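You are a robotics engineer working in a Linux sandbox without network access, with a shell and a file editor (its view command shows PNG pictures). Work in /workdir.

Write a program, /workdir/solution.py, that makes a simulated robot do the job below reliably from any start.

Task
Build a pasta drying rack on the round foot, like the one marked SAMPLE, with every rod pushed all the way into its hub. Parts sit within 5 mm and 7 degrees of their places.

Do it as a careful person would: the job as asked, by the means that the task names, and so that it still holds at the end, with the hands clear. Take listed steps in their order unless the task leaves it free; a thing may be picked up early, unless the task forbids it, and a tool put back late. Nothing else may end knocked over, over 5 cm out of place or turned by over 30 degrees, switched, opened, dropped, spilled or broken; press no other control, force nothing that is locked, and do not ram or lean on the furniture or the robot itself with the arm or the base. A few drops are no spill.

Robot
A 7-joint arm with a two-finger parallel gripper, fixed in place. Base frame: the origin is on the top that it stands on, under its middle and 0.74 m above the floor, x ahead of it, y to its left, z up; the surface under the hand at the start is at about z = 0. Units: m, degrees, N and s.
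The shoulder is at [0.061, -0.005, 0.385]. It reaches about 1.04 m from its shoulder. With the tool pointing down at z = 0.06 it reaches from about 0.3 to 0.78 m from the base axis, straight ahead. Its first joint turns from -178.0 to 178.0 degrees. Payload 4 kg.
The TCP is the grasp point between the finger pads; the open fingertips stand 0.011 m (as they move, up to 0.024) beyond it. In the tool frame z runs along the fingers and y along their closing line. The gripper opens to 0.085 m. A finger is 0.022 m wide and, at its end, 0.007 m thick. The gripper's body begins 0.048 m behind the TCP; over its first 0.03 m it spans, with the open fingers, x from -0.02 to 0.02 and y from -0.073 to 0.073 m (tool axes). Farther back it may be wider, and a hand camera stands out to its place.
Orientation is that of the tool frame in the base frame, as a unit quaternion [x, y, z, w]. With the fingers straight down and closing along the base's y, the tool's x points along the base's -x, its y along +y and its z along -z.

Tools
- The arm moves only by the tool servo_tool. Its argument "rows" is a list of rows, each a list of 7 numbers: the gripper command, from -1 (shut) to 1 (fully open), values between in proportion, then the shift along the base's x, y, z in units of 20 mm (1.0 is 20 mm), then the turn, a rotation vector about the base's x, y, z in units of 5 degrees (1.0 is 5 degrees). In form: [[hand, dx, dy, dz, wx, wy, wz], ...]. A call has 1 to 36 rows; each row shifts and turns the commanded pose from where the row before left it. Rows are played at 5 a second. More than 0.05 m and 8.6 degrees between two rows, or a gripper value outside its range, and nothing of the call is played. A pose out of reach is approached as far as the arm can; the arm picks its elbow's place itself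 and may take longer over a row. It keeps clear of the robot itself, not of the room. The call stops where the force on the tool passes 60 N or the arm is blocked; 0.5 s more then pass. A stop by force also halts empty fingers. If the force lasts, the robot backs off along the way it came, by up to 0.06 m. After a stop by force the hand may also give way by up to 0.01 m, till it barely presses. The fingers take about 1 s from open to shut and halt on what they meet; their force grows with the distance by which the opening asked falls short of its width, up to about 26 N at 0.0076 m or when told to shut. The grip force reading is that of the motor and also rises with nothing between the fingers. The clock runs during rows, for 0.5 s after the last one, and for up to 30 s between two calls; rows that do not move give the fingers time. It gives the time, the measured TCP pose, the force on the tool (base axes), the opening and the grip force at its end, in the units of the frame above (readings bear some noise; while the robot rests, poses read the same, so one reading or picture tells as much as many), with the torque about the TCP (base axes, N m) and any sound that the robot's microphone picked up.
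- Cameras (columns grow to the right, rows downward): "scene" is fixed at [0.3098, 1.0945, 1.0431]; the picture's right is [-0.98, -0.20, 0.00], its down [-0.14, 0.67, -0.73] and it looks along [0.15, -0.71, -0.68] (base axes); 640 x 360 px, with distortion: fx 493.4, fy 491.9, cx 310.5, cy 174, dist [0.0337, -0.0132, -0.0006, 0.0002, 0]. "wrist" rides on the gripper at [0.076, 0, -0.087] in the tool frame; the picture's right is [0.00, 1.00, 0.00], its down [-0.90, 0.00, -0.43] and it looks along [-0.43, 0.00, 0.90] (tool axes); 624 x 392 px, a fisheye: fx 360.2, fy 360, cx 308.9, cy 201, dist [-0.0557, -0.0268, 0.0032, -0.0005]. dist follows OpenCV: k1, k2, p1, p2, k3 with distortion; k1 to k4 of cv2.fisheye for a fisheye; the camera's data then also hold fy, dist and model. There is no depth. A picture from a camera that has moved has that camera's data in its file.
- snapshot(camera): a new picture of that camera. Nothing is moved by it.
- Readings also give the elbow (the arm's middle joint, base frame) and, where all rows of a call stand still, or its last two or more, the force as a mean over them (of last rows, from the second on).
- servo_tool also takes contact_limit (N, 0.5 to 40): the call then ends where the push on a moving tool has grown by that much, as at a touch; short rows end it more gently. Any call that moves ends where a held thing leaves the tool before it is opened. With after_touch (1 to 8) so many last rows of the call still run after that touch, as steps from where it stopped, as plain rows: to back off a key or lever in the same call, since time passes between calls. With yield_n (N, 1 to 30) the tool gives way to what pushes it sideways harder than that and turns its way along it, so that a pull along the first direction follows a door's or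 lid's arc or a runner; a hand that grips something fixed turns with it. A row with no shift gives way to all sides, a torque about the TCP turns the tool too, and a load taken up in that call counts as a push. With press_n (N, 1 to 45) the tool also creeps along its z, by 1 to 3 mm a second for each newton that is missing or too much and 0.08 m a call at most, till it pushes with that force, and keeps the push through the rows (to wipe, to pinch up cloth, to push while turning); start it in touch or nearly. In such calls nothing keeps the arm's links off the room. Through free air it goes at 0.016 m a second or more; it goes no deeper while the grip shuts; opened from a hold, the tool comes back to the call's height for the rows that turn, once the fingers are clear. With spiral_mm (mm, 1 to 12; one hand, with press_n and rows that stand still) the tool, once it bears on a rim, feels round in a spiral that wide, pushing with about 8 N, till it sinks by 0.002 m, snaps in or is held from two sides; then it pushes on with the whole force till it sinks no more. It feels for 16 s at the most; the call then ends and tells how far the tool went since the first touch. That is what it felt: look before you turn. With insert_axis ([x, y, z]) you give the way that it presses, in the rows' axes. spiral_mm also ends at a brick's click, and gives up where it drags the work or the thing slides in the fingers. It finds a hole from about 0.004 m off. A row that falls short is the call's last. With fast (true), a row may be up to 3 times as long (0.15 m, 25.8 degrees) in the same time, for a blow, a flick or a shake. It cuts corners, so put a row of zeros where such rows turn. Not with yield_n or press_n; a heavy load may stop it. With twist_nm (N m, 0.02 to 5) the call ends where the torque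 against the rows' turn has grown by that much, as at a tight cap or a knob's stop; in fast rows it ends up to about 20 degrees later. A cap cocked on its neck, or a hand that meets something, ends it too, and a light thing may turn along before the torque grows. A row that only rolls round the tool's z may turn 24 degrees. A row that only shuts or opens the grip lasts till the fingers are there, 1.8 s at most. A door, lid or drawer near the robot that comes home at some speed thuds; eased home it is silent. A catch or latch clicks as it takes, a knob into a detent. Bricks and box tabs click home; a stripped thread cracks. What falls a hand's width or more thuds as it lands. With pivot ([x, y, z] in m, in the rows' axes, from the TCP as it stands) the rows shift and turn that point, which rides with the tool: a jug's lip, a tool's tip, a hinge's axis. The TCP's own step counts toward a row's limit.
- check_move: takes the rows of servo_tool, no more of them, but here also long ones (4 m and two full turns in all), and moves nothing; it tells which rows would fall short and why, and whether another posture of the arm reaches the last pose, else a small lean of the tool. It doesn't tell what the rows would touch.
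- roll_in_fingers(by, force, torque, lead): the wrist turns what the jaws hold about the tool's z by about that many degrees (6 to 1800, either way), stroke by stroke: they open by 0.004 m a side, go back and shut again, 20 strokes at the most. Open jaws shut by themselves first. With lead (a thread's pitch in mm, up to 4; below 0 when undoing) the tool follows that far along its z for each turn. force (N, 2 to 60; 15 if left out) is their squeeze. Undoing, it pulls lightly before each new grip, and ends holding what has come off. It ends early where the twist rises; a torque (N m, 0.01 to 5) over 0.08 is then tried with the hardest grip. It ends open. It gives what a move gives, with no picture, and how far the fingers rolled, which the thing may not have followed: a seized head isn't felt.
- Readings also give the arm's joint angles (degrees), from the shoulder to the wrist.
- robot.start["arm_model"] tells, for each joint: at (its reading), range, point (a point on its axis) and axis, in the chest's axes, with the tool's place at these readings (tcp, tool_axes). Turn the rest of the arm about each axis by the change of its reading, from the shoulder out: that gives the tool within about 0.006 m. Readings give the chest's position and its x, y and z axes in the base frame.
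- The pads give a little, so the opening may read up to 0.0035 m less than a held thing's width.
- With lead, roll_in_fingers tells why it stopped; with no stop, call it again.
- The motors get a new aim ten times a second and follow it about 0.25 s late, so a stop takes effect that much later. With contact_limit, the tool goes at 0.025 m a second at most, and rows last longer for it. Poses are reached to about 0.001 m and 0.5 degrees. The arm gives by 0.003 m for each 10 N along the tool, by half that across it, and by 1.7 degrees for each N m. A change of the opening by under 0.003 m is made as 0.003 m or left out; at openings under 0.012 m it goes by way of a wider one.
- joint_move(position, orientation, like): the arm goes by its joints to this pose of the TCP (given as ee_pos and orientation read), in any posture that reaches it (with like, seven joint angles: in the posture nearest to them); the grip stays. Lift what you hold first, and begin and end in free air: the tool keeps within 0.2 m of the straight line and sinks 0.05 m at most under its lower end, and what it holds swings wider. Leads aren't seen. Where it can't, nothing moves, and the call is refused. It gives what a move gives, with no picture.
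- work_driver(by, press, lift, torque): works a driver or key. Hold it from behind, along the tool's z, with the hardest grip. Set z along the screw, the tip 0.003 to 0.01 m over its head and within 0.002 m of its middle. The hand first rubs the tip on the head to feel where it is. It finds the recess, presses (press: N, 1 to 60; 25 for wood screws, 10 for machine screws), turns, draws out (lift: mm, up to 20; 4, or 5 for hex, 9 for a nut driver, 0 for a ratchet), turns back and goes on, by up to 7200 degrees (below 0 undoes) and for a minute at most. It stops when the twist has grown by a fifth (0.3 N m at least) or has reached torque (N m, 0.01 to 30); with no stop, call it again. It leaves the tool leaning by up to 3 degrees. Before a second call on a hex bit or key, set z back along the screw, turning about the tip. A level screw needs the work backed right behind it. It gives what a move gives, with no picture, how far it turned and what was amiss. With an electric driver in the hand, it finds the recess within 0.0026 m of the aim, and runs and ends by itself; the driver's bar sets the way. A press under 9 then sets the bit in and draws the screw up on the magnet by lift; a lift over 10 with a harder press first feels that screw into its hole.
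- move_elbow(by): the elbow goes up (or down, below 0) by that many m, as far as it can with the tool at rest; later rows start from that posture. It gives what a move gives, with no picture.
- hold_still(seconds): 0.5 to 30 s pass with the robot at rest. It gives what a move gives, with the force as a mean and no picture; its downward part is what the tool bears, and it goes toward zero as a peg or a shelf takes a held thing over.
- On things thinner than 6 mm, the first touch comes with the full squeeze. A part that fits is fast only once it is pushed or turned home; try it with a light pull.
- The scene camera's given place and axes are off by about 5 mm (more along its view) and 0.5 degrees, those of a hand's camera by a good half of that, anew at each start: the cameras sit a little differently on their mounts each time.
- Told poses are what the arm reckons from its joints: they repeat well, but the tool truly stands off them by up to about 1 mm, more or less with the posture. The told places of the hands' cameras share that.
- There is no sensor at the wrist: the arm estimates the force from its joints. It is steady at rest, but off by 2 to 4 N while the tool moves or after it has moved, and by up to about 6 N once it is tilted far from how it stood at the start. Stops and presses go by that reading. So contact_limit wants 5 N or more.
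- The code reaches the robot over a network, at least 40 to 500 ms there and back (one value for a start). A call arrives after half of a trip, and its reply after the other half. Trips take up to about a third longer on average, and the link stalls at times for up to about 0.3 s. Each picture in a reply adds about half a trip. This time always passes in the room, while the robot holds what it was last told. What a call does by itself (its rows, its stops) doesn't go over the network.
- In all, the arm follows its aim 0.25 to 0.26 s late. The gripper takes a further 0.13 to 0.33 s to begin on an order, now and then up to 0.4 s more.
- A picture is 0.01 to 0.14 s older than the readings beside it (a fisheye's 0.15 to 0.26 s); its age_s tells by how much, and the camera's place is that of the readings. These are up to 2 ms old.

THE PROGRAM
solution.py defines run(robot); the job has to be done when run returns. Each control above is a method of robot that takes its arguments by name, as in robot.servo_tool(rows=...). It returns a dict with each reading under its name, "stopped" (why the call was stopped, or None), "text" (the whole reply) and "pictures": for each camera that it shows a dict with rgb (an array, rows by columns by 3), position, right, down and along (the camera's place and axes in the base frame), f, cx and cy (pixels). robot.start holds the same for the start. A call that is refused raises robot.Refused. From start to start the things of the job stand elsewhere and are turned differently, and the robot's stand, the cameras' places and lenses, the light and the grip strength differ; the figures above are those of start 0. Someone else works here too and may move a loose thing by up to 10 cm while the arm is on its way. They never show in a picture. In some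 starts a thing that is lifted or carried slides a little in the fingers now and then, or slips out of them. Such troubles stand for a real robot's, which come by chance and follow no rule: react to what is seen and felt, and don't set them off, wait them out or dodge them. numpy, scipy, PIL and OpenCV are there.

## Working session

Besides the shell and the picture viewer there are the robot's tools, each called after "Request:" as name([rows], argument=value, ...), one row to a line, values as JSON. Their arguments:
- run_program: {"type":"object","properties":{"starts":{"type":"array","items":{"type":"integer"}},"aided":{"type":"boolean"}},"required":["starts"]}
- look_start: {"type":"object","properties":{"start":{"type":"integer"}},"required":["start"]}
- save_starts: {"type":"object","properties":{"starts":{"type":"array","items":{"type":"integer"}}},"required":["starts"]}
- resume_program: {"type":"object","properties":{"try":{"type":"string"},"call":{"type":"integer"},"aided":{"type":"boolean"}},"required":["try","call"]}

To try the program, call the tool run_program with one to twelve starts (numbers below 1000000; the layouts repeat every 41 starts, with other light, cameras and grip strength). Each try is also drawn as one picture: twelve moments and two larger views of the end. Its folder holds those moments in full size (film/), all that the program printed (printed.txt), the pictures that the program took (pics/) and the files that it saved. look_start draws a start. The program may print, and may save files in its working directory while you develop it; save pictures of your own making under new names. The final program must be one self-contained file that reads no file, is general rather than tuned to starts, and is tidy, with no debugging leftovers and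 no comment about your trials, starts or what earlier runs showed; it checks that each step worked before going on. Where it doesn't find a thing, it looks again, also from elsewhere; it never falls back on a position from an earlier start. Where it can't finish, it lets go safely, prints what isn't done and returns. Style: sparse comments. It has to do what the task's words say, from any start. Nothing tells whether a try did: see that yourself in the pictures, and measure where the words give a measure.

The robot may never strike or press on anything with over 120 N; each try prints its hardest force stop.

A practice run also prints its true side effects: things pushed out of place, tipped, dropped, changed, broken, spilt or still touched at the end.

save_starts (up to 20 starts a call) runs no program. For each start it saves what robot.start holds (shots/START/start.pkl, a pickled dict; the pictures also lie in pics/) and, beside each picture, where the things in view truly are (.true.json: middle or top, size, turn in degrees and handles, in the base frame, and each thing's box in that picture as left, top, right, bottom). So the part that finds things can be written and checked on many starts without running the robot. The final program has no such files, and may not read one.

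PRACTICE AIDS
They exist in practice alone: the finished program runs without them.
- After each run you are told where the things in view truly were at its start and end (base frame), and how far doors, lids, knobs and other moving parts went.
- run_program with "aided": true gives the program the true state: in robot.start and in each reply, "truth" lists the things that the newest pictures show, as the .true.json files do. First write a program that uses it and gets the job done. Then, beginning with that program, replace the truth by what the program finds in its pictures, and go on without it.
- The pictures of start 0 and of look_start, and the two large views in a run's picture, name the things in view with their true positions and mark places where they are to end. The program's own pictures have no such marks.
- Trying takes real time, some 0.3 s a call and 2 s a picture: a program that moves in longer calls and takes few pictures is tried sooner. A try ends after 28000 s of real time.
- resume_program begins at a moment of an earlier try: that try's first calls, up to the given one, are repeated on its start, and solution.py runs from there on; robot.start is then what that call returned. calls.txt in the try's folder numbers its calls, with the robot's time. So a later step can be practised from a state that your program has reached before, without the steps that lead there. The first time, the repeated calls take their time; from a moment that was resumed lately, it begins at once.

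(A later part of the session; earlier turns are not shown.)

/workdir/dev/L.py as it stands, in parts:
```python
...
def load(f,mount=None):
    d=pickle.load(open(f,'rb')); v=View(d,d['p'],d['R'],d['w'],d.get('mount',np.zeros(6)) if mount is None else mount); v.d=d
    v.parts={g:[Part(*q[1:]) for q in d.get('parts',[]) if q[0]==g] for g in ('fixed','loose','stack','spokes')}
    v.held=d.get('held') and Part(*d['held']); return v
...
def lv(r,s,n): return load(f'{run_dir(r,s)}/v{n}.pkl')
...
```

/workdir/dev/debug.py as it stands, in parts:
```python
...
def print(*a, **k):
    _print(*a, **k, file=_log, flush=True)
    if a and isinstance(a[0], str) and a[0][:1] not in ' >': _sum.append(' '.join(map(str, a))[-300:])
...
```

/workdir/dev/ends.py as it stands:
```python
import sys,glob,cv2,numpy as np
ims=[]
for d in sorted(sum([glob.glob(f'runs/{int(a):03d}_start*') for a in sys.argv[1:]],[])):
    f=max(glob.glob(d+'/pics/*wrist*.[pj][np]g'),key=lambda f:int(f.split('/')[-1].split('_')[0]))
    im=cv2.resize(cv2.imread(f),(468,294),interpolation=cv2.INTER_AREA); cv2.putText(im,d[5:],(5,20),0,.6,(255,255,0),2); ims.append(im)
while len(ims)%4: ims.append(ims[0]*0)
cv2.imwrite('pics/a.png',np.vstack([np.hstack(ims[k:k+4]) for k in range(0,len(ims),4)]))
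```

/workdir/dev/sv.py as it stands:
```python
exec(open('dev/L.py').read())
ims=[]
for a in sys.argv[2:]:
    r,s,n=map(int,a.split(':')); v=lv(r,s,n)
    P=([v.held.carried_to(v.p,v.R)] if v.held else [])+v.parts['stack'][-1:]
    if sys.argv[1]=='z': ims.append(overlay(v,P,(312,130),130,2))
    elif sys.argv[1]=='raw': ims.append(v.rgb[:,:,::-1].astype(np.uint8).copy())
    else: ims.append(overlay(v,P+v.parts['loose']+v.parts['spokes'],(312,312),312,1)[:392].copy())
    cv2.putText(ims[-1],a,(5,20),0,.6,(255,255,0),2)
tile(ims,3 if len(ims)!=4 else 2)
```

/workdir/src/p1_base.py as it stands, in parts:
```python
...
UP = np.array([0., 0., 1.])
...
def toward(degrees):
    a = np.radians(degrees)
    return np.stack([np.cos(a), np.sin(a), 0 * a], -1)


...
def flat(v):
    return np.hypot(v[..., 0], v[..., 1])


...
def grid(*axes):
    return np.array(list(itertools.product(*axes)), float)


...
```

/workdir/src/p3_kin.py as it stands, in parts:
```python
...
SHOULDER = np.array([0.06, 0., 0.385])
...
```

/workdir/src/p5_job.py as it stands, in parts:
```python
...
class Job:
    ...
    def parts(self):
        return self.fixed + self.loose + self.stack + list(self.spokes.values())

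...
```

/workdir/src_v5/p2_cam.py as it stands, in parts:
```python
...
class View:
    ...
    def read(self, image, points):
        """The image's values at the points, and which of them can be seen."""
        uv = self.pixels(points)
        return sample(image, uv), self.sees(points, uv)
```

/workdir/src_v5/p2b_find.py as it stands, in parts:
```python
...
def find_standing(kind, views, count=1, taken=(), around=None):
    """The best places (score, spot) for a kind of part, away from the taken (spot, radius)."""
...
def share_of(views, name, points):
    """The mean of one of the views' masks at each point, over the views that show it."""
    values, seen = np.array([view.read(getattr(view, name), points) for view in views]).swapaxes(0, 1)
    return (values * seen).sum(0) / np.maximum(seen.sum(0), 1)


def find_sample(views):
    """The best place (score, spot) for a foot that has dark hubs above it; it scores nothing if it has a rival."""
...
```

Request:
run_program(starts=[52,53,56,57,58,60,61,62,63,64,65,66])

```text
start 52: the program ran to its end; ended at 1079 s after 606 calls; force stops 0; side effects: none; picture: runs/057_start52/film.png
truly, at the start (base frame, m): round rack foot middle [0.608, -0.089, 0.02], turned 132.0 degrees; rack post middle [0.799, -0.083, 0.083], turned -34.0 degrees; rack hub middle [0.527, 0.034, 0.031], turned 83.0 degrees; drying rod middle [0.762, -0.373, 0.018], turned 145.0 degrees; drying rod middle [0.738, -0.356, 0.018], turned 145.0 degrees; drying rod middle [0.711, -0.338, 0.018], turned 145.0 degrees; drying rod middle [0.685, -0.319, 0.018], turned 145.0 degrees; rack hub middle [0.498, -0.258, 0.031], turned -149.0 degrees; drying rod middle [0.658, -0.301, 0.018], turned 145.0 degrees;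 drying rod middle [0.632, -0.283, 0.018], turned 145.0 degrees; drying rod middle [0.543, 0.164, 0.018], turned 145.0 degrees; drying rod middle [0.517, 0.182, 0.018], turned 145.0 degrees; rack hub middle [0.396, -0.044, 0.031], turned 6.0 degrees; drying rod middle [0.491, 0.201, 0.018], turned 145.0 degrees; drying rod middle [0.465, 0.219, 0.018], turned 145.0 degrees; drying rod middle [0.439, 0.238, 0.018], turned 145.0 degrees
truly, at the end (base frame, m): round rack foot middle [0.566, -0.106, 0.02], turned 138.0 degrees; rack post middle [0.566, -0.106, 0.107], turned -132.0 degrees; rack hub middle [0.566, -0.105, 0.205], turned 48.0 degrees; drying rod middle [0.593, -0.189, 0.292], turned -161.0 degrees; drying rod middle [0.48, -0.087, 0.246], turned -104.0 degrees; drying rod middle [0.584, -0.018, 0.245], turned 168.0 degrees; drying rod middle [0.501, -0.046, 0.2], turned 49.0 degrees; rack hub middle [0.566, -0.106, 0.251], turned 78.0 degrees; drying rod middle [0.507, -0.171, 0.2], turned 139.0 degrees; drying rod middle [0.625, -0.04, 0.2], turned -41.0 degrees; drying rod middle [0.633, -0.163, 0.2], turned -130.0 degrees; drying rod middle [0.548, -0.192, 0.246], turned 168.0 degrees; rack hub middle [0.566, -0.106, 0.296], turned -162.0 degrees; drying rod middle [0.652, -0.124, 0.246], turned -101.0 degrees; drying rod middle [0.538, -0.022, 0.292], turned 18.0 degrees; drying rod middle [0.482, -0.133, 0.292], turned 109.0 degrees
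The rack is built. | END 1078.1 pics 144

start 53: the program ran to its end; ended at 1253 s after 614 calls; force stops 0; side effects: none; picture: runs/057_start53/film.png
truly, at the start (base frame, m): round rack foot middle [0.441, 0.088, 0.02], turned 137.0 degrees; rack post middle [0.391, -0.129, 0.083], turned -62.0 degrees; rack hub middle [0.242, 0.315, 0.031], turned -151.0 degrees; drying rod middle [0.569, -0.24, 0.018], turned 91.0 degrees; drying rod middle [0.568, -0.209, 0.018], turned 91.0 degrees; drying rod middle [0.568, -0.177, 0.018], turned 91.0 degrees; drying rod middle [0.567, -0.145, 0.018], turned 91.0 degrees; rack hub middle [0.207, 0.155, 0.031], turned -108.0 degrees; drying rod middle [0.566, -0.113, 0.018], turned 91.0 degrees; drying rod middle [0.565, -0.081, 0.018], turned 91.0 degrees; drying rod middle [0.482, 0.285, 0.018], turned 125.0 degrees; drying rod middle [0.464, 0.311, 0.018], turned 125.0 degrees; rack hub middle [0.379, 0.54, 0.031], turned 91.0 degrees; drying rod middle [0.445, 0.338, 0.018], turned 125.0 degrees; drying rod middle [0.427, 0.364, 0.018], turned 125.0 degrees; drying rod middle [0.409, 0.39, 0.018], turned 125.0 degrees
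truly, at the end (base frame, m): round rack foot middle [0.441, 0.088, 0.02], turned 137.0 degrees; rack post middle [0.441, 0.088, 0.107], turned -43.0 degrees; rack hub middle [0.441, 0.088, 0.251], turned -103.0 degrees; drying rod middle [0.526, 0.115, 0.292], turned -75.0 degrees; drying rod middle [0.467, 0.004, 0.292], turned -163.0 degrees; drying rod middle [0.528, 0.07, 0.246], turned -100.0 degrees; drying rod middle [0.421, 0.002, 0.246], turned 167.0 degrees; rack hub middle [0.441, 0.088, 0.205], turned -43.0 degrees; drying rod middle [0.506, 0.028, 0.2], turned -132.0 degrees; drying rod middle [0.381, 0.024, 0.2], turned 138.0 degrees; drying rod middle [0.501, 0.154, 0.2], turned -43.0 degrees; drying rod middle [0.377, 0.149, 0.2], turned 46.0 degrees; rack hub middle [0.442, 0.089, 0.296], turned -162.0 degrees; drying rod middle [0.462, 0.174, 0.246], turned -14.0 degrees; drying rod middle [0.355, 0.108, 0.246], turned 77.0 degrees; drying rod middle [0.416, 0.173, 0.292], turned 17.0 degrees
The rack is built. | END 1251.9 pics 132

start 56: the program ran to its end; ended at 1403 s after 633 calls; force stops 0; side effects: none; picture: runs/057_start56/film.png
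truly, at the start (base frame, m): round rack foot middle [0.423, 0.242, 0.02], turned 126.0 degrees; rack post middle [0.451, 0.042, 0.083], turned 175.0 degrees; rack hub middle [0.495, 0.398, 0.031], turned 112.0 degrees; drying rod middle [0.68, 0.079, 0.018], turned 131.0 degrees; drying rod middle [0.66, 0.102, 0.018], turned 131.0 degrees; drying rod middle [0.639, 0.126, 0.018], turned 131.0 degrees; drying rod middle [0.618, 0.15, 0.018], turned 131.0 degrees; rack hub middle [0.195, 0.322, 0.031], turned -119.0 degrees; drying rod middle [0.597, 0.174, 0.018], turned 131.0 degrees; drying rod middle [0.576, 0.198, 0.018], turned 131.0 degrees; drying rod middle [0.305, 0.451, 0.018], turned 92.0 degrees; drying rod middle [0.304, 0.483, 0.018], turned 92.0 degrees; rack hub middle [0.116, 0.375, 0.031], turned -77.0 degrees; drying rod middle [0.303, 0.515, 0.018], turned 92.0 degrees; drying rod middle [0.302, 0.547, 0.018], turned 92.0 degrees; drying rod middle [0.301, 0.579, 0.018], turned 92.0 degrees
truly, at the end (base frame, m): round rack foot middle [0.423, 0.242, 0.02], turned 126.0 degrees; rack post middle [0.423, 0.242, 0.107], turned 126.0 degrees; rack hub middle [0.423, 0.242, 0.205], turned 126.0 degrees; drying rod middle [0.415, 0.331, 0.292], turned 5.0 degrees; drying rod middle [0.343, 0.278, 0.246], turned 67.0 degrees; drying rod middle [0.46, 0.323, 0.246], turned -24.0 degrees; drying rod middle [0.371, 0.314, 0.2], turned 38.0 degrees; rack hub middle [0.423, 0.243, 0.251], turned -114.0 degrees; drying rod middle [0.352, 0.19, 0.2], turned 127.0 degrees; drying rod middle [0.494, 0.295, 0.2], turned -53.0 degrees; drying rod middle [0.475, 0.171, 0.2], turned 35.0 degrees; drying rod middle [0.387, 0.162, 0.246], turned 157.0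 degrees; rack hub middle [0.424, 0.243, 0.296], turned -84.0 degrees; drying rod middle [0.504, 0.207, 0.246], turned -114.0 degrees; drying rod middle [0.433, 0.155, 0.292], turned 6.0 degrees; drying rod middle [0.336, 0.233, 0.292], turned 96.0 degrees
the rod slid in the fingers. | the hub slipped. | The rack is built. | END 1401.3 pics 147

start 57: the program ran to its end; ended at 1298 s after 655 calls; force stops 0; side effects: none; picture: runs/057_start57/film.png
truly, at the start (base frame, m): round rack foot middle [0.485, 0.158, 0.02], turned 126.0 degrees; rack post middle [0.404, 0.304, 0.083], turned 51.0 degrees; rack hub middle [0.411, -0.025, 0.031], turned 101.0 degrees; drying rod middle [0.789, -0.12, 0.018], turned 118.0 degrees; drying rod middle [0.775, -0.093, 0.018], turned 118.0 degrees; drying rod middle [0.76, -0.065, 0.018], turned 118.0 degrees; drying rod middle [0.745, -0.037, 0.018], turned 118.0 degrees; rack hub middle [0.669, 0.183, 0.031], turned 110.0 degrees; drying rod middle [0.73, -0.008, 0.018], turned 118.0 degrees; drying rod middle [0.715, 0.02, 0.018], turned 118.0 degrees; drying rod middle [0.338, 0.361, 0.018], turned 124.0 degrees; drying rod middle [0.32, 0.388, 0.018], turned 124.0 degrees; rack hub middle [0.312, 0.085, 0.031], turned 135.0 degrees; drying rod middle [0.303, 0.414, 0.018], turned 124.0 degrees; drying rod middle [0.285, 0.441, 0.018], turned 124.0 degrees; drying rod middle [0.267, 0.468, 0.018], turned 124.0 degrees
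truly, at the end (base frame, m): round rack foot middle [0.485, 0.158, 0.02], turned 127.0 degrees; rack post middle [0.485, 0.158, 0.107], turned 37.0 degrees; rack hub middle [0.486, 0.158, 0.296], turned -83.0 degrees; drying rod middle [0.573, 0.169, 0.292], turned -82.0 degrees; drying rod middle [0.475, 0.246, 0.292], turned 7.0 degrees; drying rod middle [0.567, 0.123, 0.246], turned -113.0 degrees; drying rod middle [0.45, 0.077, 0.246], turned 156.0 degrees; rack hub middle [0.485, 0.158, 0.205], turned 127.0 degrees; drying rod middle [0.538, 0.087, 0.2], turned -142.0 degrees; drying rod middle [0.414, 0.106, 0.2], turned 127.0 degrees; drying rod middle [0.556, 0.211, 0.2], turned -54.0 degrees; drying rod middle [0.433, 0.229, 0.2], turned 36.0 degrees; rack hub middle [0.486, 0.158, 0.251], turned 157.0 degrees; drying rod middle [0.521, 0.239, 0.246], turned -24.0 degrees; drying rod middle [0.404, 0.192, 0.246], turned 68.0 degrees; drying rod middle [0.496, 0.07, 0.292], turned -173.0 degrees
the rod slid in the fingers. | the rod slid in the fingers. | The rack is built. | END 1296.8 pics 162

start 58: the program ran to its end; ended at 1508 s after 812 calls; force stops 0; side effects: none; picture: runs/057_start58/film.png
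truly, at the start (base frame, m): round rack foot middle [0.546, -0.245, 0.02], turned 148.0 degrees; rack post middle [0.523, -0.404, 0.083], turned 159.0 degrees; rack hub middle [0.39, -0.152, 0.031], turned 55.0 degrees; drying rod middle [0.363, -0.639, 0.018], turned 54.0 degrees; drying rod middle [0.38, -0.614, 0.018], turned 54.0 degrees; drying rod middle [0.399, -0.588, 0.018], turned 54.0 degrees; drying rod middle [0.418, -0.562, 0.018], turned 54.0 degrees; rack hub middle [0.381, -0.252, 0.031], turned -44.0 degrees; drying rod middle [0.437, -0.536, 0.018], turned 54.0 degrees; drying rod middle [0.455, -0.51, 0.018], turned 54.0 degrees; drying rod middle [0.595, -0.035, 0.018], turned 118.0 degrees; drying rod middle [0.58, -0.007, 0.018], turned 118.0 degrees; rack hub middle [0.328, 0.01, 0.031], turned -146.0 degrees; drying rod middle [0.565, 0.021, 0.018], turned 118.0 degrees; drying rod middle [0.55, 0.049, 0.018], turned 118.0 degrees; drying rod middle [0.535, 0.077, 0.018], turned 118.0 degrees
truly, at the end (base frame, m): round rack foot middle [0.546, -0.245, 0.02], turned 148.0 degrees; rack post middle [0.546, -0.246, 0.107], turned 148.0 degrees; rack hub middle [0.546, -0.246, 0.296], turned 27.0 degrees; drying rod middle [0.624, -0.205, 0.292], turned -61.0 degrees; drying rod middle [0.467, -0.286, 0.292], turned 117.0 degrees; drying rod middle [0.587, -0.324, 0.292], turned -151.0 degrees; drying rod middle [0.634, -0.249, 0.246], turned -92.0 degrees; rack hub middle [0.546, -0.246, 0.205], turned -33.0 degrees; drying rod middle [0.543, -0.334, 0.246], turned 178.0 degrees; drying rod middle [0.594, -0.171, 0.2], turned -32.0 degrees; drying rod middle [0.498, -0.32, 0.2], turned -32.0 degrees; drying rod middle [0.472, -0.198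, 0.2], turned 58.0 degrees; rack hub middle [0.546, -0.246, 0.251], turned -93.0 degrees; drying rod middle [0.62, -0.293, 0.2], turned -121.0 degrees; drying rod middle [0.549, -0.158, 0.246], turned -1.0 degrees; drying rod middle [0.458, -0.242, 0.246], turned 87.0 degrees
the hub slipped. | the hub slipped. | the rod slid in the fingers. | the hub slipped. | the fingers missed the hub. | the rod slid in the fingers. | the rod slid in the fingers. | The rack is built. | END 1507.5 pics 205

start 60: the program ran to its end; ended at 1244 s after 688 calls; force stops 0; side effects: none; picture: runs/057_start60/film.png
truly, at the start (base frame, m): round rack foot middle [0.5, -0.104, 0.02], turned 121.0 degrees; rack post middle [0.662, -0.173, 0.083], turned 8.0 degrees; rack hub middle [0.649, -0.084, 0.031], turned -174.0 degrees; drying rod middle [0.717, -0.412, 0.018], turned 89.0 degrees; drying rod middle [0.718, -0.382, 0.018], turned 89.0 degrees; drying rod middle [0.719, -0.35, 0.018], turned 89.0 degrees; drying rod middle [0.719, -0.318, 0.018], turned 89.0 degrees; rack hub middle [0.603, 0.144, 0.031], turned -109.0 degrees; drying rod middle [0.72, -0.286, 0.018], turned 89.0 degrees; drying rod middle [0.721, -0.254, 0.018], turned 89.0 degrees; drying rod middle [0.483, 0.188, 0.018], turned 124.0 degrees; drying rod middle [0.465, 0.215, 0.018], turned 124.0 degrees; rack hub middle [0.339, -0.121, 0.031], turned 35.0 degrees; drying rod middle [0.447, 0.241, 0.018], turned 124.0 degrees; drying rod middle [0.43, 0.268, 0.018], turned 124.0 degrees; drying rod middle [0.412, 0.294, 0.018], turned 124.0 degrees
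truly, at the end (base frame, m): round rack foot middle [0.506, -0.09, 0.02], turned 120.0 degrees; rack post middle [0.506, -0.09, 0.107], turned -60.0 degrees; rack hub middle [0.506, -0.09, 0.205], turned 120.0 degrees; drying rod middle [0.507, -0.002, 0.293], turned 0.0 degrees; drying rod middle [0.462, -0.166, 0.247], turned 150.0 degrees; drying rod middle [0.551, -0.014, 0.246], turned -29.0 degrees; drying rod middle [0.583, -0.133, 0.246], turned -117.0 degrees; rack hub middle [0.506, -0.09, 0.251], turned 150.0 degrees; drying rod middle [0.582, -0.046, 0.2], turned -59.0 degrees; drying rod middle [0.551, -0.166, 0.2], turned -148.0 degrees; drying rod middle [0.463, -0.013, 0.2], turned 29.0 degrees; drying rod middle [0.43, -0.134, 0.2], turned 120.0 degrees; rack hub middle [0.507, -0.09, 0.296], turned 90.0 degrees; drying rod middle [0.43, -0.045, 0.246], turned 59.0 degrees; drying rod middle [0.595, -0.089, 0.292], turned -90.0 degrees; drying rod middle [0.419, -0.09, 0.292], turned 91.0 degrees
the rod slid in the fingers. | the rod slid in the fingers. | The rack is built. | END 1243.0 pics 170

start 61: the program ran to its end; ended at 1355 s after 604 calls; force stops 0; side effects: none; picture: runs/057_start61/film.png
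truly, at the start (base frame, m): round rack foot middle [0.296, 0.254, 0.02], turned -35.0 degrees; rack post middle [0.478, 0.15, 0.083], turned 75.0 degrees; rack hub middle [0.453, 0.3, 0.031], turned 56.0 degrees; drying rod middle [0.645, -0.06, 0.018], turned 138.0 degrees; drying rod middle [0.623, -0.04, 0.018], turned 138.0 degrees; drying rod middle [0.599, -0.019, 0.018], turned 138.0 degrees; drying rod middle [0.575, 0.002, 0.018], turned 138.0 degrees; rack hub middle [0.387, 0.086, 0.031], turned 53.0 degrees; drying rod middle [0.551, 0.024, 0.018], turned 138.0 degrees; drying rod middle [0.527, 0.045, 0.018], turned 138.0 degrees; drying rod middle [0.187, 0.384, 0.018], turned 123.0 degrees; drying rod middle [0.17, 0.411, 0.018], turned 123.0 degrees; rack hub middle [0.031, 0.277, 0.031], turned -4.0 degrees; drying rod middle [0.152, 0.438, 0.018], turned 123.0 degrees; drying rod middle [0.135, 0.465, 0.018], turned 123.0 degrees; drying rod middle [0.117, 0.492, 0.018], turned 123.0 degrees
truly, at the end (base frame, m): round rack foot middle [0.244, 0.289, 0.02], turned -38.0 degrees; rack post middle [0.244, 0.289, 0.107], turned 52.0 degrees; rack hub middle [0.244, 0.29, 0.205], turned 52.0 degrees; drying rod middle [0.326, 0.323, 0.293], turned -68.0 degrees; drying rod middle [0.163, 0.256, 0.292], turned 113.0 degrees; drying rod middle [0.279, 0.209, 0.292], turned -155.0 degrees; drying rod middle [0.211, 0.372, 0.292], turned 23.0 degrees; rack hub middle [0.244, 0.29, 0.251], turned 172.0 degrees; drying rod middle [0.332, 0.278, 0.246], turned -97.0 degrees; drying rod middle [0.157, 0.301, 0.246], turned 83.0 degrees; drying rod middle [0.297, 0.36, 0.2], turned -35.0 degrees; drying rod middle [0.191, 0.219, 0.2], turned 144.0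 degrees; rack hub middle [0.244, 0.29, 0.296], turned -158.0 degrees; drying rod middle [0.174, 0.343, 0.2], turned 54.0 degrees; drying rod middle [0.315, 0.236, 0.2], turned -127.0 degrees; drying rod middle [0.256, 0.378, 0.246], turned -7.0 degrees
the rack is not where it was. | The rack is built. | END 1353.5 pics 157

start 62: the program ran to its end; ended at 1212 s after 612 calls; force stops 0; side effects: none; picture: runs/057_start62/film.png
truly, at the start (base frame, m): round rack foot middle [0.458, 0.135, 0.02], turned 20.0 degrees; rack post middle [0.556, -0.076, 0.083], turned 9.0 degrees; rack hub middle [0.569, 0.294, 0.031], turned -22.0 degrees; drying rod middle [0.777, -0.043, 0.018], turned 150.0 degrees; drying rod middle [0.751, -0.028, 0.018], turned 150.0 degrees; drying rod middle [0.723, -0.012, 0.018], turned 150.0 degrees; drying rod middle [0.695, 0.004, 0.018], turned 150.0 degrees; rack hub middle [0.284, 0.541, 0.031], turned 79.0 degrees; drying rod middle [0.667, 0.02, 0.018], turned 150.0 degrees; drying rod middle [0.639, 0.036, 0.018], turned 150.0 degrees; drying rod middle [0.235, 0.356, 0.018], turned 122.0 degrees; drying rod middle [0.218, 0.383, 0.018], turned 122.0 degrees; rack hub middle [0.51, 0.38, 0.031], turned 27.0 degrees; drying rod middle [0.201, 0.41, 0.018], turned 122.0 degrees; drying rod middle [0.184, 0.437, 0.018], turned 122.0 degrees; drying rod middle [0.167, 0.464, 0.018], turned 122.0 degrees
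truly, at the end (base frame, m): round rack foot middle [0.458, 0.135, 0.02], turned 21.0 degrees; rack post middle [0.459, 0.135, 0.107], turned 21.0 degrees; rack hub middle [0.459, 0.135, 0.205], turned -69.0 degrees; drying rod middle [0.528, 0.08, 0.246], turned -129.0 degrees; drying rod middle [0.404, 0.066, 0.246], turned 142.0 degrees; drying rod middle [0.49, 0.052, 0.2], turned -159.0 degrees; drying rod middle [0.427, 0.217, 0.2], turned 22.0 degrees; rack hub middle [0.459, 0.135, 0.296], turned 81.0 degrees; drying rod middle [0.377, 0.103, 0.2], turned 112.0 degrees; drying rod middle [0.541, 0.167, 0.2], turned -68.0 degrees; drying rod middle [0.513, 0.205, 0.246], turned -38.0 degrees; drying rod middle [0.39, 0.19, 0.246], turned 51.0 degrees; rack hub middle [0.459, 0.135, 0.251], turned -39.0 degrees; drying rod middle [0.472, 0.222, 0.292], turned -8.0 degrees; drying rod middle [0.445, 0.048, 0.292], turned 171.0 degrees; drying rod middle [0.372, 0.149, 0.292], turned 81.0 degrees
the hub slipped. | The rack is built. | END 1210.7 pics 142

start 63: the program ran to its end; ended at 1210 s after 639 calls; force stops 0; side effects: none; picture: runs/057_start63/film.png
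truly, at the start (base frame, m): round rack foot middle [0.603, 0.212, 0.02], turned -132.0 degrees; rack post middle [0.75, 0.189, 0.083], turned -141.0 degrees; rack hub middle [0.433, 0.28, 0.031], turned -120.0 degrees; drying rod middle [0.774, -0.026, 0.018], turned 129.0 degrees; drying rod middle [0.755, -0.003, 0.018], turned 129.0 degrees; drying rod middle [0.735, 0.022, 0.018], turned 129.0 degrees; drying rod middle [0.714, 0.047, 0.018], turned 129.0 degrees; rack hub middle [0.465, 0.394, 0.031], turned -15.0 degrees; drying rod middle [0.694, 0.072, 0.018], turned 129.0 degrees; drying rod middle [0.674, 0.096, 0.018], turned 129.0 degrees; drying rod middle [0.288, 0.324, 0.018], turned 136.0 degrees; drying rod middle [0.265, 0.346, 0.018], turned 136.0 degrees; rack hub middle [0.154, 0.612, 0.031], turned 43.0 degrees; drying rod middle [0.242, 0.368, 0.018], turned 136.0 degrees; drying rod middle [0.219, 0.39, 0.018], turned 136.0 degrees; drying rod middle [0.195, 0.412, 0.018], turned 136.0 degrees
truly, at the end (base frame, m): round rack foot middle [0.565, 0.225, 0.02], turned -136.0 degrees; rack post middle [0.565, 0.225, 0.107], turned -136.0 degrees; rack hub middle [0.566, 0.225, 0.205], turned -136.0 degrees; drying rod middle [0.481, 0.248, 0.246], turned 75.0 degrees; drying rod middle [0.59, 0.309, 0.246], turned -14.0 degrees; drying rod middle [0.628, 0.162, 0.2], turned -135.0 degrees; drying rod middle [0.504, 0.288, 0.2], turned 45.0 degrees; rack hub middle [0.566, 0.225, 0.251], turned 74.0 degrees; drying rod middle [0.503, 0.163, 0.2], turned 136.0 degrees; drying rod middle [0.628, 0.287, 0.2], turned -44.0 degrees; drying rod middle [0.542, 0.14, 0.246], turned 165.0 degrees; drying rod middle [0.651, 0.202, 0.246],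 turned -104.0 degrees; rack hub middle [0.566, 0.224, 0.296], turned 104.0 degrees; drying rod middle [0.543, 0.31, 0.292], turned 15.0 degrees; drying rod middle [0.587, 0.139, 0.292], turned -165.0 degrees; drying rod middle [0.48, 0.204, 0.292], turned 104.0 degrees
The rack is built. | END 1209.2 pics 143

start 64: the program ran to its end; ended at 1215 s after 626 calls; force stops 0; side effects: none; picture: runs/057_start64/film.png
truly, at the start (base frame, m): round rack foot middle [0.439, -0.248, 0.02], turned 80.0 degrees; rack post middle [0.51, -0.385, 0.083], turned -93.0 degrees; rack hub middle [0.513, -0.097, 0.031], turned -17.0 degrees; drying rod middle [0.366, -0.651, 0.018], turned 101.0 degrees; drying rod middle [0.36, -0.621, 0.018], turned 101.0 degrees; drying rod middle [0.354, -0.59, 0.018], turned 101.0 degrees; drying rod middle [0.349, -0.558, 0.018], turned 101.0 degrees; rack hub middle [0.285, -0.242, 0.031], turned -61.0 degrees; drying rod middle [0.343, -0.527, 0.018], turned 101.0 degrees; drying rod middle [0.337, -0.495, 0.018], turned 101.0 degrees; drying rod middle [0.401, 0.004, 0.018], turned 92.0 degrees; drying rod middle [0.4, 0.036, 0.018], turned 92.0 degrees; rack hub middle [0.253, 0.154, 0.031], turned -28.0 degrees; drying rod middle [0.399, 0.068, 0.018], turned 92.0 degrees; drying rod middle [0.398, 0.1, 0.018], turned 92.0 degrees; drying rod middle [0.397, 0.132, 0.018], turned 92.0 degrees
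truly, at the end (base frame, m): round rack foot middle [0.439, -0.248, 0.02], turned 78.0 degrees; rack post middle [0.439, -0.248, 0.107], turned -102.0 degrees; rack hub middle [0.44, -0.249, 0.251], turned 108.0 degrees; drying rod middle [0.381, -0.315, 0.293], turned 139.0 degrees; drying rod middle [0.373, -0.19, 0.292], turned 50.0 degrees; drying rod middle [0.356, -0.277, 0.246], turned 110.0 degrees; drying rod middle [0.412, -0.165, 0.246], turned 19.0 degrees; rack hub middle [0.439, -0.248, 0.205], turned 168.0 degrees; drying rod middle [0.353, -0.231, 0.2], turned -102.0 degrees; drying rod middle [0.423, -0.335, 0.2], turned -11.0 degrees; drying rod middle [0.456, -0.162, 0.2], turned 169.0 degrees; drying rod middle [0.526, -0.265, 0.2], turned -101.0 degrees; rack hub middle [0.44, -0.249, 0.296], turned -132.0 degrees; drying rod middle [0.467, -0.332, 0.246], turned -162.0 degrees; drying rod middle [0.524, -0.223, 0.246], turned -72.0 degrees; drying rod middle [0.506, -0.308, 0.292], turned -130.0 degrees
The rack is built. | END 1214.5 pics 155

start 65: the program ran to its end; ended at 1180 s after 661 calls; force stops 0; side effects: none; picture: runs/057_start65/film.png
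truly, at the start (base frame, m): round rack foot middle [0.59, 0.146, 0.02], turned 51.0 degrees; rack post middle [0.522, -0.155, 0.083], turned 53.0 degrees; rack hub middle [0.438, 0.388, 0.031], turned -107.0 degrees; drying rod middle [0.696, -0.175, 0.018], turned 121.0 degrees; drying rod middle [0.68, -0.15, 0.018], turned 121.0 degrees; drying rod middle [0.664, -0.122, 0.018], turned 121.0 degrees; drying rod middle [0.647, -0.095, 0.018], turned 121.0 degrees; rack hub middle [0.335, 0.114, 0.031], turned 152.0 degrees; drying rod middle [0.63, -0.067, 0.018], turned 121.0 degrees; drying rod middle [0.614, -0.04, 0.018], turned 121.0 degrees; drying rod middle [0.317, 0.239, 0.018], turned 104.0 degrees; drying rod middle [0.309, 0.27, 0.018], turned 104.0 degrees; rack hub middle [0.461, 0.058, 0.031], turned -67.0 degrees; drying rod middle [0.301, 0.301, 0.018], turned 104.0 degrees; drying rod middle [0.293, 0.332, 0.018], turned 104.0 degrees; drying rod middle [0.286, 0.363, 0.018], turned 104.0 degrees
truly, at the end (base frame, m): round rack foot middle [0.551, 0.164, 0.02], turned 59.0 degrees; rack post middle [0.551, 0.164, 0.107], turned 59.0 degrees; rack hub middle [0.552, 0.164, 0.296], turned 118.0 degrees; drying rod middle [0.629, 0.207, 0.293], turned 119.0 degrees; drying rod middle [0.596, 0.088, 0.292], turned -149.0 degrees; drying rod middle [0.463, 0.165, 0.246], turned 90.0 degrees; drying rod middle [0.554, 0.253, 0.246], turned -1.0 degrees; rack hub middle [0.552, 0.164, 0.251], turned -91.0 degrees; drying rod middle [0.506, 0.089, 0.2], turned 150.0 degrees; drying rod middle [0.595, 0.241, 0.2], turned -29.0 degrees; drying rod middle [0.476, 0.21, 0.2], turned 60.0 degrees; drying rod middle [0.628, 0.12, 0.2], turned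 60.0 degrees; rack hub middle [0.551, 0.165, 0.205], turned 59.0 degrees; drying rod middle [0.55, 0.076, 0.246], turned 179.0 degrees; drying rod middle [0.64, 0.164, 0.246], turned -89.0 degrees; drying rod middle [0.508, 0.241, 0.292], turned 31.0 degrees
the hub slipped. | the fingers missed the hub. | the fingers met something at the rod. | The rack is built. | END 1179.6 pics 157

start 66: the program ran to its end; ended at 1570 s after 819 calls; force stops 1, the hardest at 76 N; side effects: none; picture: runs/057_start66/film.png
truly, at the start (base frame, m): round rack foot middle [0.407, 0.266, 0.02], turned 126.0 degrees; rack post middle [0.466, -0.018, 0.083], turned 155.0 degrees; rack hub middle [0.468, 0.434, 0.031], turned -42.0 degrees; drying rod middle [0.69, 0.035, 0.018], turned 147.0 degrees; drying rod middle [0.665, 0.051, 0.018], turned 147.0 degrees; drying rod middle [0.638, 0.069, 0.018], turned 147.0 degrees; drying rod middle [0.611, 0.086, 0.018], turned 147.0 degrees; rack hub middle [0.4, 0.087, 0.031], turned 113.0 degrees; drying rod middle [0.584, 0.104, 0.018], turned 147.0 degrees; drying rod middle [0.558, 0.121, 0.018], turned 147.0 degrees; drying rod middle [0.303, 0.446, 0.018], turned 104.0 degrees; drying rod middle [0.295, 0.477, 0.018], turned 104.0 degrees; rack hub middle [0.263, 0.117, 0.031], turned 121.0 degrees; drying rod middle [0.287, 0.508, 0.018], turned 104.0 degrees; drying rod middle [0.28, 0.539, 0.018], turned 104.0 degrees; drying rod middle [0.272, 0.57, 0.018], turned 104.0 degrees
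truly, at the end (base frame, m): round rack foot middle [0.407, 0.265, 0.02], turned 127.0 degrees; rack post middle [0.407, 0.265, 0.107], turned 126.0 degrees; rack hub middle [0.407, 0.266, 0.296], turned -84.0 degrees; drying rod middle [0.418, 0.178, 0.292], turned -173.0 degrees; drying rod middle [0.397, 0.354, 0.292], turned -174.0 degrees; drying rod middle [0.488, 0.231, 0.246], turned -113.0 degrees; drying rod middle [0.373, 0.184, 0.246], turned -23.0 degrees; rack hub middle [0.407, 0.266, 0.205], turned 126.0 degrees; drying rod middle [0.356, 0.337, 0.2], turned 38.0 degrees; drying rod middle [0.478, 0.318, 0.2], turned -52.0 degrees; drying rod middle [0.335, 0.214, 0.2], turned 127.0 degrees; drying rod middle [0.46, 0.195, 0.2], turned -142.0 degrees; rack hub middle [0.407, 0.266, 0.251], turned 156.0 degrees; drying rod middle [0.326, 0.302, 0.246], turned 68.0 degrees; drying rod middle [0.442, 0.347, 0.247], turned -23.0 degrees; drying rod middle [0.32, 0.256, 0.292], turned 97.0 degrees
the arm ran into something. | the rod slid in the fingers. | the rod slid in the fingers. | the rod slid in the fingers. | the rod slid in the fingers. | the rod slid in the fingers. | The rack is built. | END 1568.9 pics 190
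```

```bash
cd /workdir && cp -r src src_v6 && grep -m1 -B9 -A6 'ran into' runs/057_start66/log.txt | cut -c1-230; echo; grep -m1 -B3 'met something at the rod' runs/057_start65/log.txt | cut -c1-200; python dev/ends.py 57
```

```text
> take_stock t=0
> survey t=0
    play False stopped in row 8: the force on the tool passed its miss [ 30.9  11.9 141.6] pose [-41.   0.   0.] F [3.7, 2.5, 2.2] [-30.0, 16.7, 1.3, 111.5, 8.7, 50.0, -10.4]
Setback: the arm ran into something.
> recover t=59
> take_stock t=61
> survey t=61
      m [v17] q0.41 foot[406.5 271.7   0. ]y-0.0 d[0.5 1.7 0. ] tilt 0.0
      m [v17] q0.38 foot[408.1 271.    0. ]y0.0 d[ 0.6 -0.5  0. ] tilt 0.0
    elbow 0.031 [6.5, 35.3, -48.5] [21.8, 28.5, -23.4] None

> add_rod [3,3] t=645
      m [v103] q0.97 rod[292.7 335.7  18. ]y14.5 d[-4.1  0.2  0. ] tilt 0.5
    play False stopped in row 7: the force on the tool changed by miss [0.7 0.4 7.2] pose [14.5 -7.5  0. ] F [-1.9, -0.4, -1.1] [45.4, 53.8, -7.0, 103.8, 2.8, 28.9, -37.9]
Setback: the fingers met something at the rod.
```

View /workdir/pics/a.png

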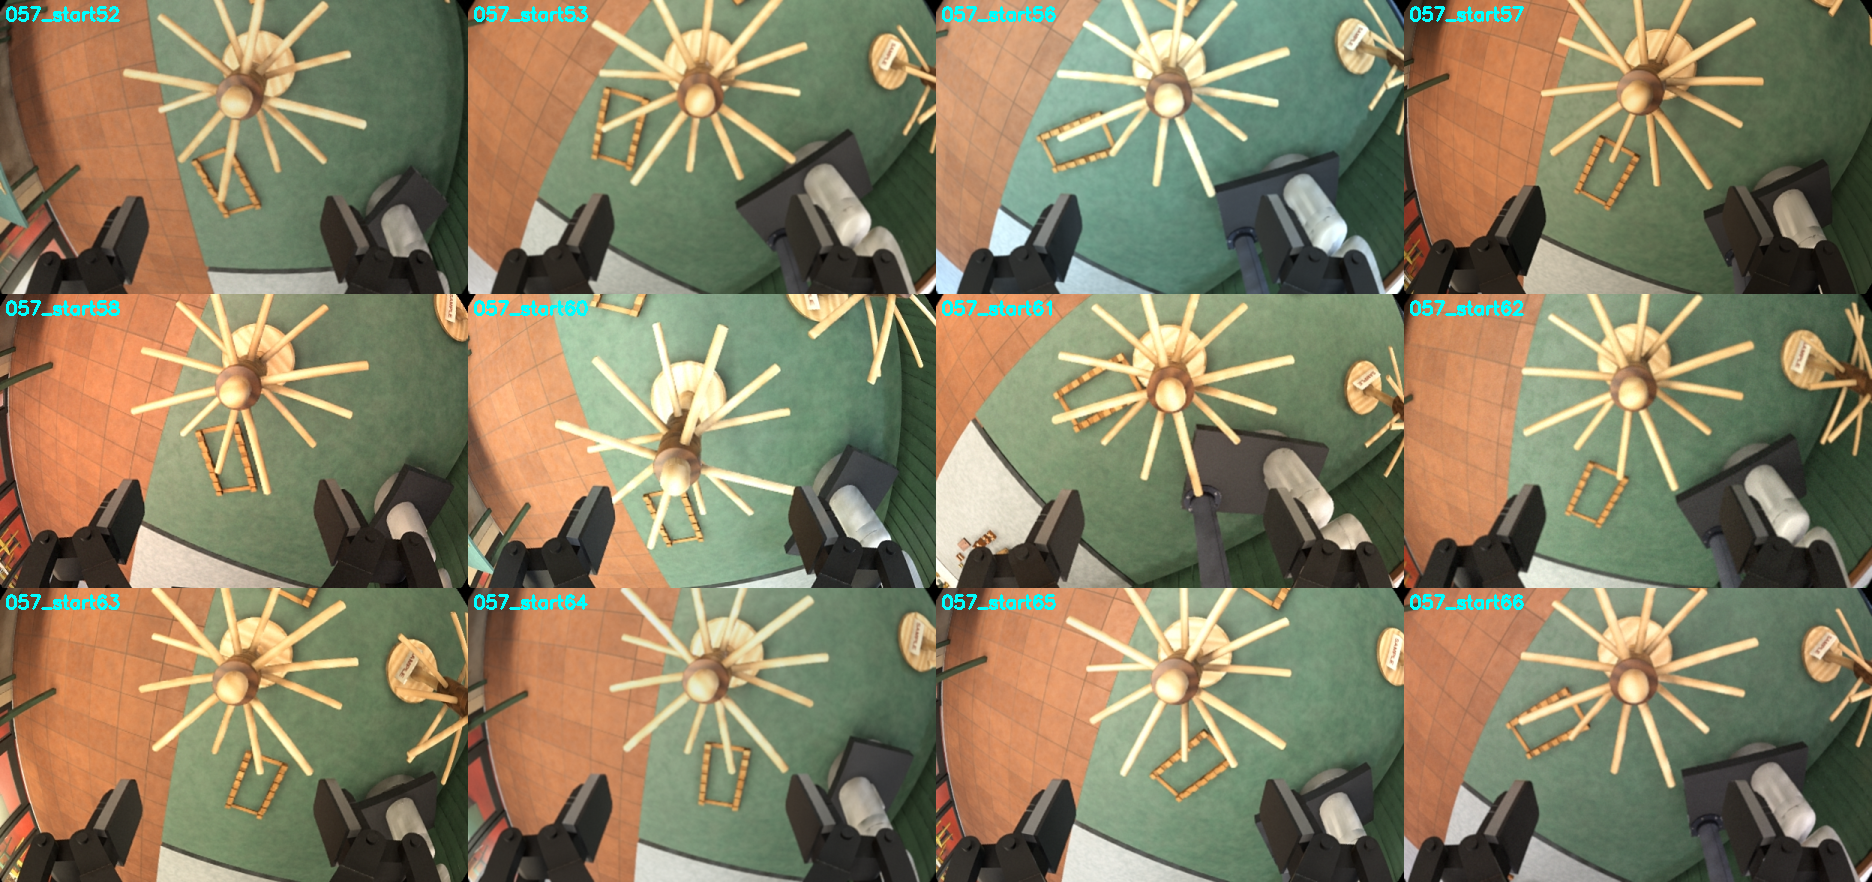

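```bash
cd /workdir && cat > /tmp/t2.py <<'EOF'
exec(open('/workdir/dev/L.py').read())
v=lv(57,66,8); print(v.p)
for g in ('fixed','loose'): print([(q.kind,q.p[:2].round(3).tolist()) for q in v.parts[g] if q.kind!='rod'])
v=lv(57,66,30)
for g in ('fixed','loose'): print([(q.kind,q.p[:2].round(3).tolist()) for q in v.parts[g] if q.kind!='rod'])
for R in (range(8),range(9,17)):
    V=[lv(57,66,n) for n in R]
    print(find_sample(V)); print(find_standing('sample',V,4,around=(SHOULDER,.8))); print(find_standing('foot',V,3))
EOF
python /tmp/t2.py; sed -n 8,24p runs/057_start66/log.txt | cut -c1-120;  python dev/sv.py raw 57:66:0 57:66:1 57:66:2 57:66:3 57:66:8 57:66:17
```

```text
[ 0.3668 -0.2274  0.287 ]
[('sample', [0.406, 0.272]), ('cradle', [0.628, 0.083]), ('cradle', [0.28, 0.527])]
[('foot', [0.336, -0.239]), ('hub', [0.399, 0.09]), ('hub', [0.264, 0.121]), ('hub', [0.468, 0.439]), ('post', [0.47, -0.014]), ('knob', [0.554, 0.331])]
[('sample', [0.346, -0.256]), ('cradle', [0.628, 0.083]), ('cradle', [0.28, 0.527])]
[('foot', [0.407, 0.266]), ('hub', [0.401, 0.087]), ('hub', [0.263, 0.117]), ('hub', [0.468, 0.434]), ('post', [0.467, -0.017]), ('knob', [0.551, 0.326])]
(np.float64(0.3114128830045844), array([0.406 , 0.2715, 0.    ]))
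[(np.float64(0.44843453014357687), array([0.406 , 0.2715, 0.    ])), (np.float64(0.3454029781628323), array([ 0.336 , -0.2395,  0.    ])), (np.float64(0.12253536913768355), array([-0.2833,  0.6531,  0.    ])), (np.float64(0.11650975273481755), array([0.4476, 0.6251, 0.    ]))]
[(np.float64(0.8511332520826852), array([0.4075, 0.27  , 0.    ])), (np.float64(0.5348077274004047), array([ 0.3355, -0.2392,  0.    ])), (np.float64(0.26141667152112497), array([-0.4831,  0.5164,  0.    ]))]
(np.float64(0.32907965699663067), array([ 0.346 , -0.2557,  0.    ]))
[(np.float64(0.32907965699663067), array([ 0.346 , -0.2557,  0.    ])), (np.float64(0.2974524425731692), array([0.4053, 0.2708, 0.    ])), (np.float64(0.12347882312053828), array([-0.4148,  0.5708,  0.    ])), (np.float64(0.11484935391827465), array([0.3632, 0.7313, 0.    ]))]
[(np.float64(0.8660614762525782), array([0.406, 0.27 , 0.   ])), (np.float64(0.5532914823846464), array([ 0.3453, -0.252 ,  0.    ])), (np.float64(0.2368069561058577), array([-0.4852,  0.5147,  0.    ]))]
      m [v17] q0.41 foot[406.5 271.7   0. ]y-0.0 d[0.5 1.7 0. ] tilt 0.0
      m [v17] q0.38 foot[408.1 271.    0. ]y0.0 d[ 0.6 -0.5  0. ] tilt 0.0
    elbow 0.031 [6.5, 35.3, -48.5] [21.8, 28.5, -23.4] None
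      m [v18] q0.59 foot[404.5 268.7  -0. ]y-0.0 d[-1.5 -1.3 -0. ] tilt 0.0
      m [v18] q0.55 foot[401.  268.3  -0. ]y-0.0 d[ 0.  -0.7 -0. ] tilt 0.0
    elbow 0.012 [17.2, 32.2, -30.5] [26.9, 29.6, -15.8] None
    elbow 0.028 [63.0, 46.2, 38.1] [51.6, 42.3, 20.4] None
      m [v19,v20,v21] q0.99 foot[407.  265.7   0. ]y0.0 d[ 2.7 -3.3  0. ] tilt 0.0
      m [v25] q0.90 post[466.6 -17.4   0. ]y0.0 d[-3.4 -3.9  0. ] tilt 0.0
      m [v26] q0.93 hub[400.9  86.6   0. ]y-0.0 d[-0.1 -4.9  0. ] tilt 0.0
      m [v27] q0.98 hub[263.5 117.2  -0. ]y-0.0 d[ 0.  -3.8 -0. ] tilt 0.0
      m [v28] q0.97 knob[550.6 325.7  -0. ]y0.0 d[-2.4 -5.1 -0. ] tilt 0.0
      m [v29] q0.95 hub[468.2 433.7   0. ]y-0.0 d[-0.3 -5.8  0. ] tilt 0.0
> place_foot t=161
      m [v30] q1.00 foot[406.8 265.7   0. ]y0.0 d[-0.2  0.   0. ] tilt 0.0
    play True None miss [ 0.5  0.2 -0.3] pose [36.7  0.   0. ] F [-0.1, 0.3, 1.4] 
  pick foot[406.9 265.8   0. ]y36.7 f -> None w=0.0161 pose=[ 0.407  0.266  0.05  36.739  0.     0.   ] q=[38.5, 50.3, 1
```

View /workdir/pics/a.png

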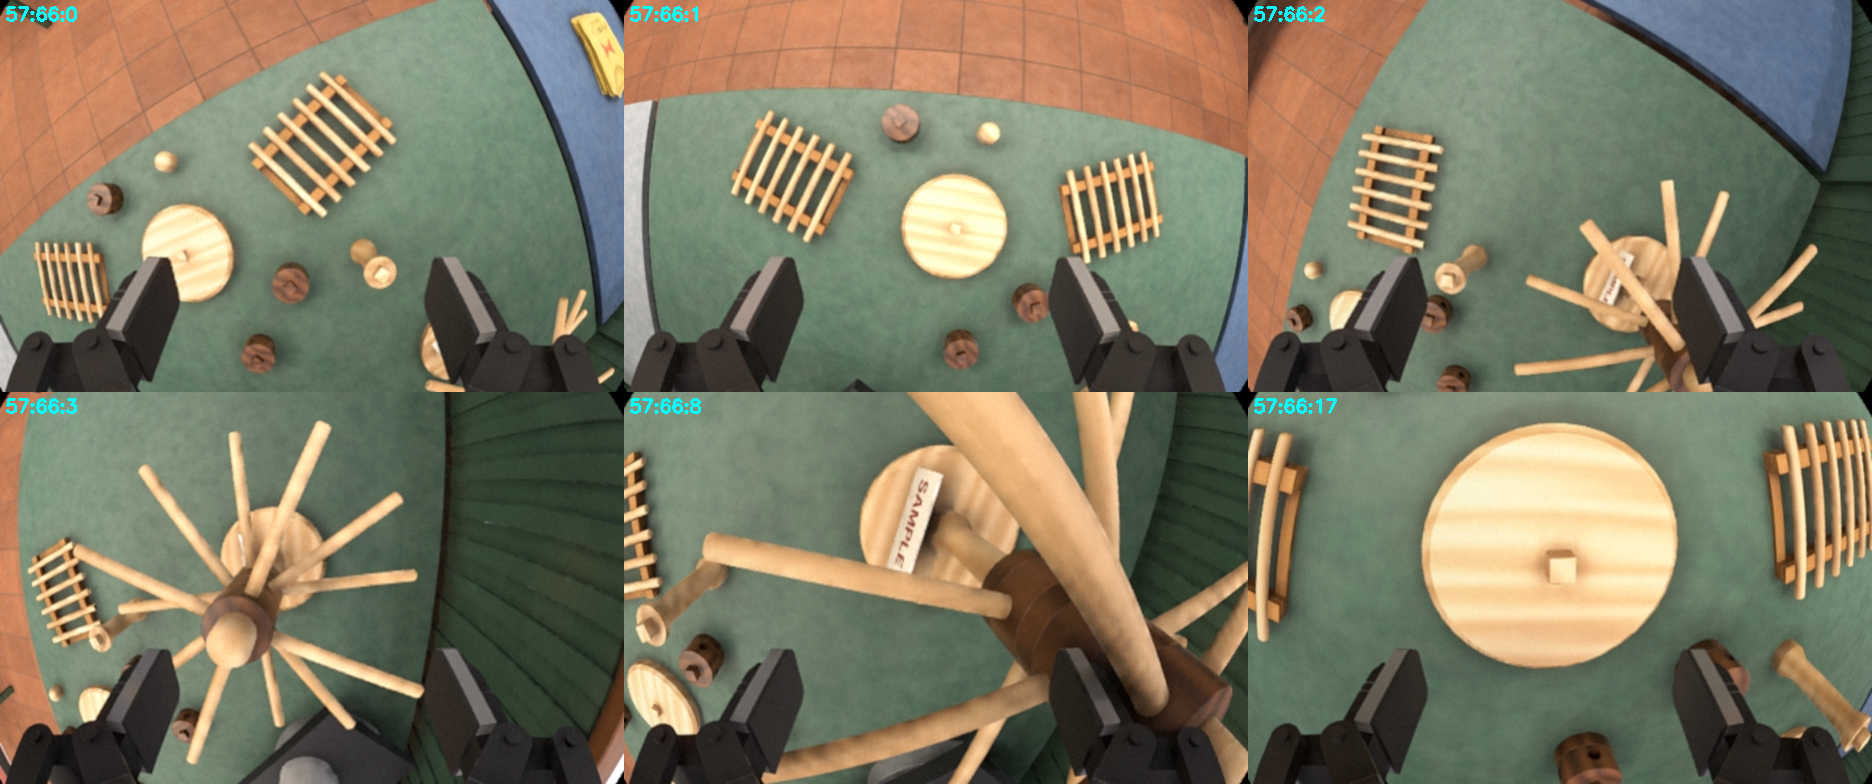

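```bash
cd /workdir && cat > /tmp/t3.py <<'EOF'
exec(open('/workdir/dev/L.py').read())
from multiprocessing import Pool
def star(views,spot):
    turns=np.arange(0,90,2.)[:,None,None]+np.arange(12)[:,None]*30
    pts=toward(turns)*np.linspace(0.09,0.16,5)[:,None]+(0.2+0.046*(np.arange(12)%3))[:,None,None]*UP
    close=spot+grid(*[np.arange(-.016,.017,.004)]*2,[0])
    s=share_of(views,'wood',close[:,None,None,None]+pts).mean((2,3))
    s=s-np.roll(s,7,1)
    return s.max(),close[s.max(1).argmax()]
def f(d):
    try: V=[load(f'{d}/v{n}.pkl',np.zeros(6)) for n in range(8)]; v=pickle.load(open(f'{d}/v{"30" if "start66" in d else "19"}.pkl','rb'))
    except Exception: return
    if not open(d+'/log.txt').read().startswith(('> survey','> take')): return
    S=[q[2] for q in v['parts'] if q[1]=='sample'][0]
    out=[]
    for sc,spot in find_standing('sample',V,4,around=(SHOULDER,.8)):
        st,p=star(V,spot)
        out.append((flat(spot-S)<.05,sc,st,flat(p-spot)))
    return d[14:],np.array(out,float)
Rs=[r for r in Pool(2).map(f,sorted(glob.glob('/workdir/runs/04[4-9]*')+glob.glob('/workdir/runs/05*'))) if r]
print(len(Rs))
T=np.vstack([o[o[:,0]>0] for _,o in Rs]); F=np.vstack([o[o[:,0]==0] for _,o in Rs])
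print(len(T),np.percentile(T,[0,2,10,50,100],axis=0)); print(np.percentile(F,[50,90,99,100],axis=0))
for d,o in Rs:
    if not o[o[:,2].argmax(),0] or np.sort(o[:,2])[-2]>0.6*o[:,2].max(): print(d,o.round(2).tolist())
EOF
time OMP_NUM_THREADS=1 python /tmp/t3.py
```

```text
59
59 [[1.     0.2585 0.5883 0.    ]
 [1.     0.2677 0.5968 0.    ]
 [1.     0.297  0.6673 0.    ]
 [1.     0.3589 0.8096 0.004 ]
 [1.     0.558  0.9389 0.0089]]
[[0.     0.128  0.1053 0.017 ]
 [0.     0.2389 0.1738 0.0226]
 [0.     0.5315 0.2286 0.0226]
 [0.     0.5979 0.2992 0.0226]]
real	0m57.597s
user	1m45.671s
sys	0m3.104s
```

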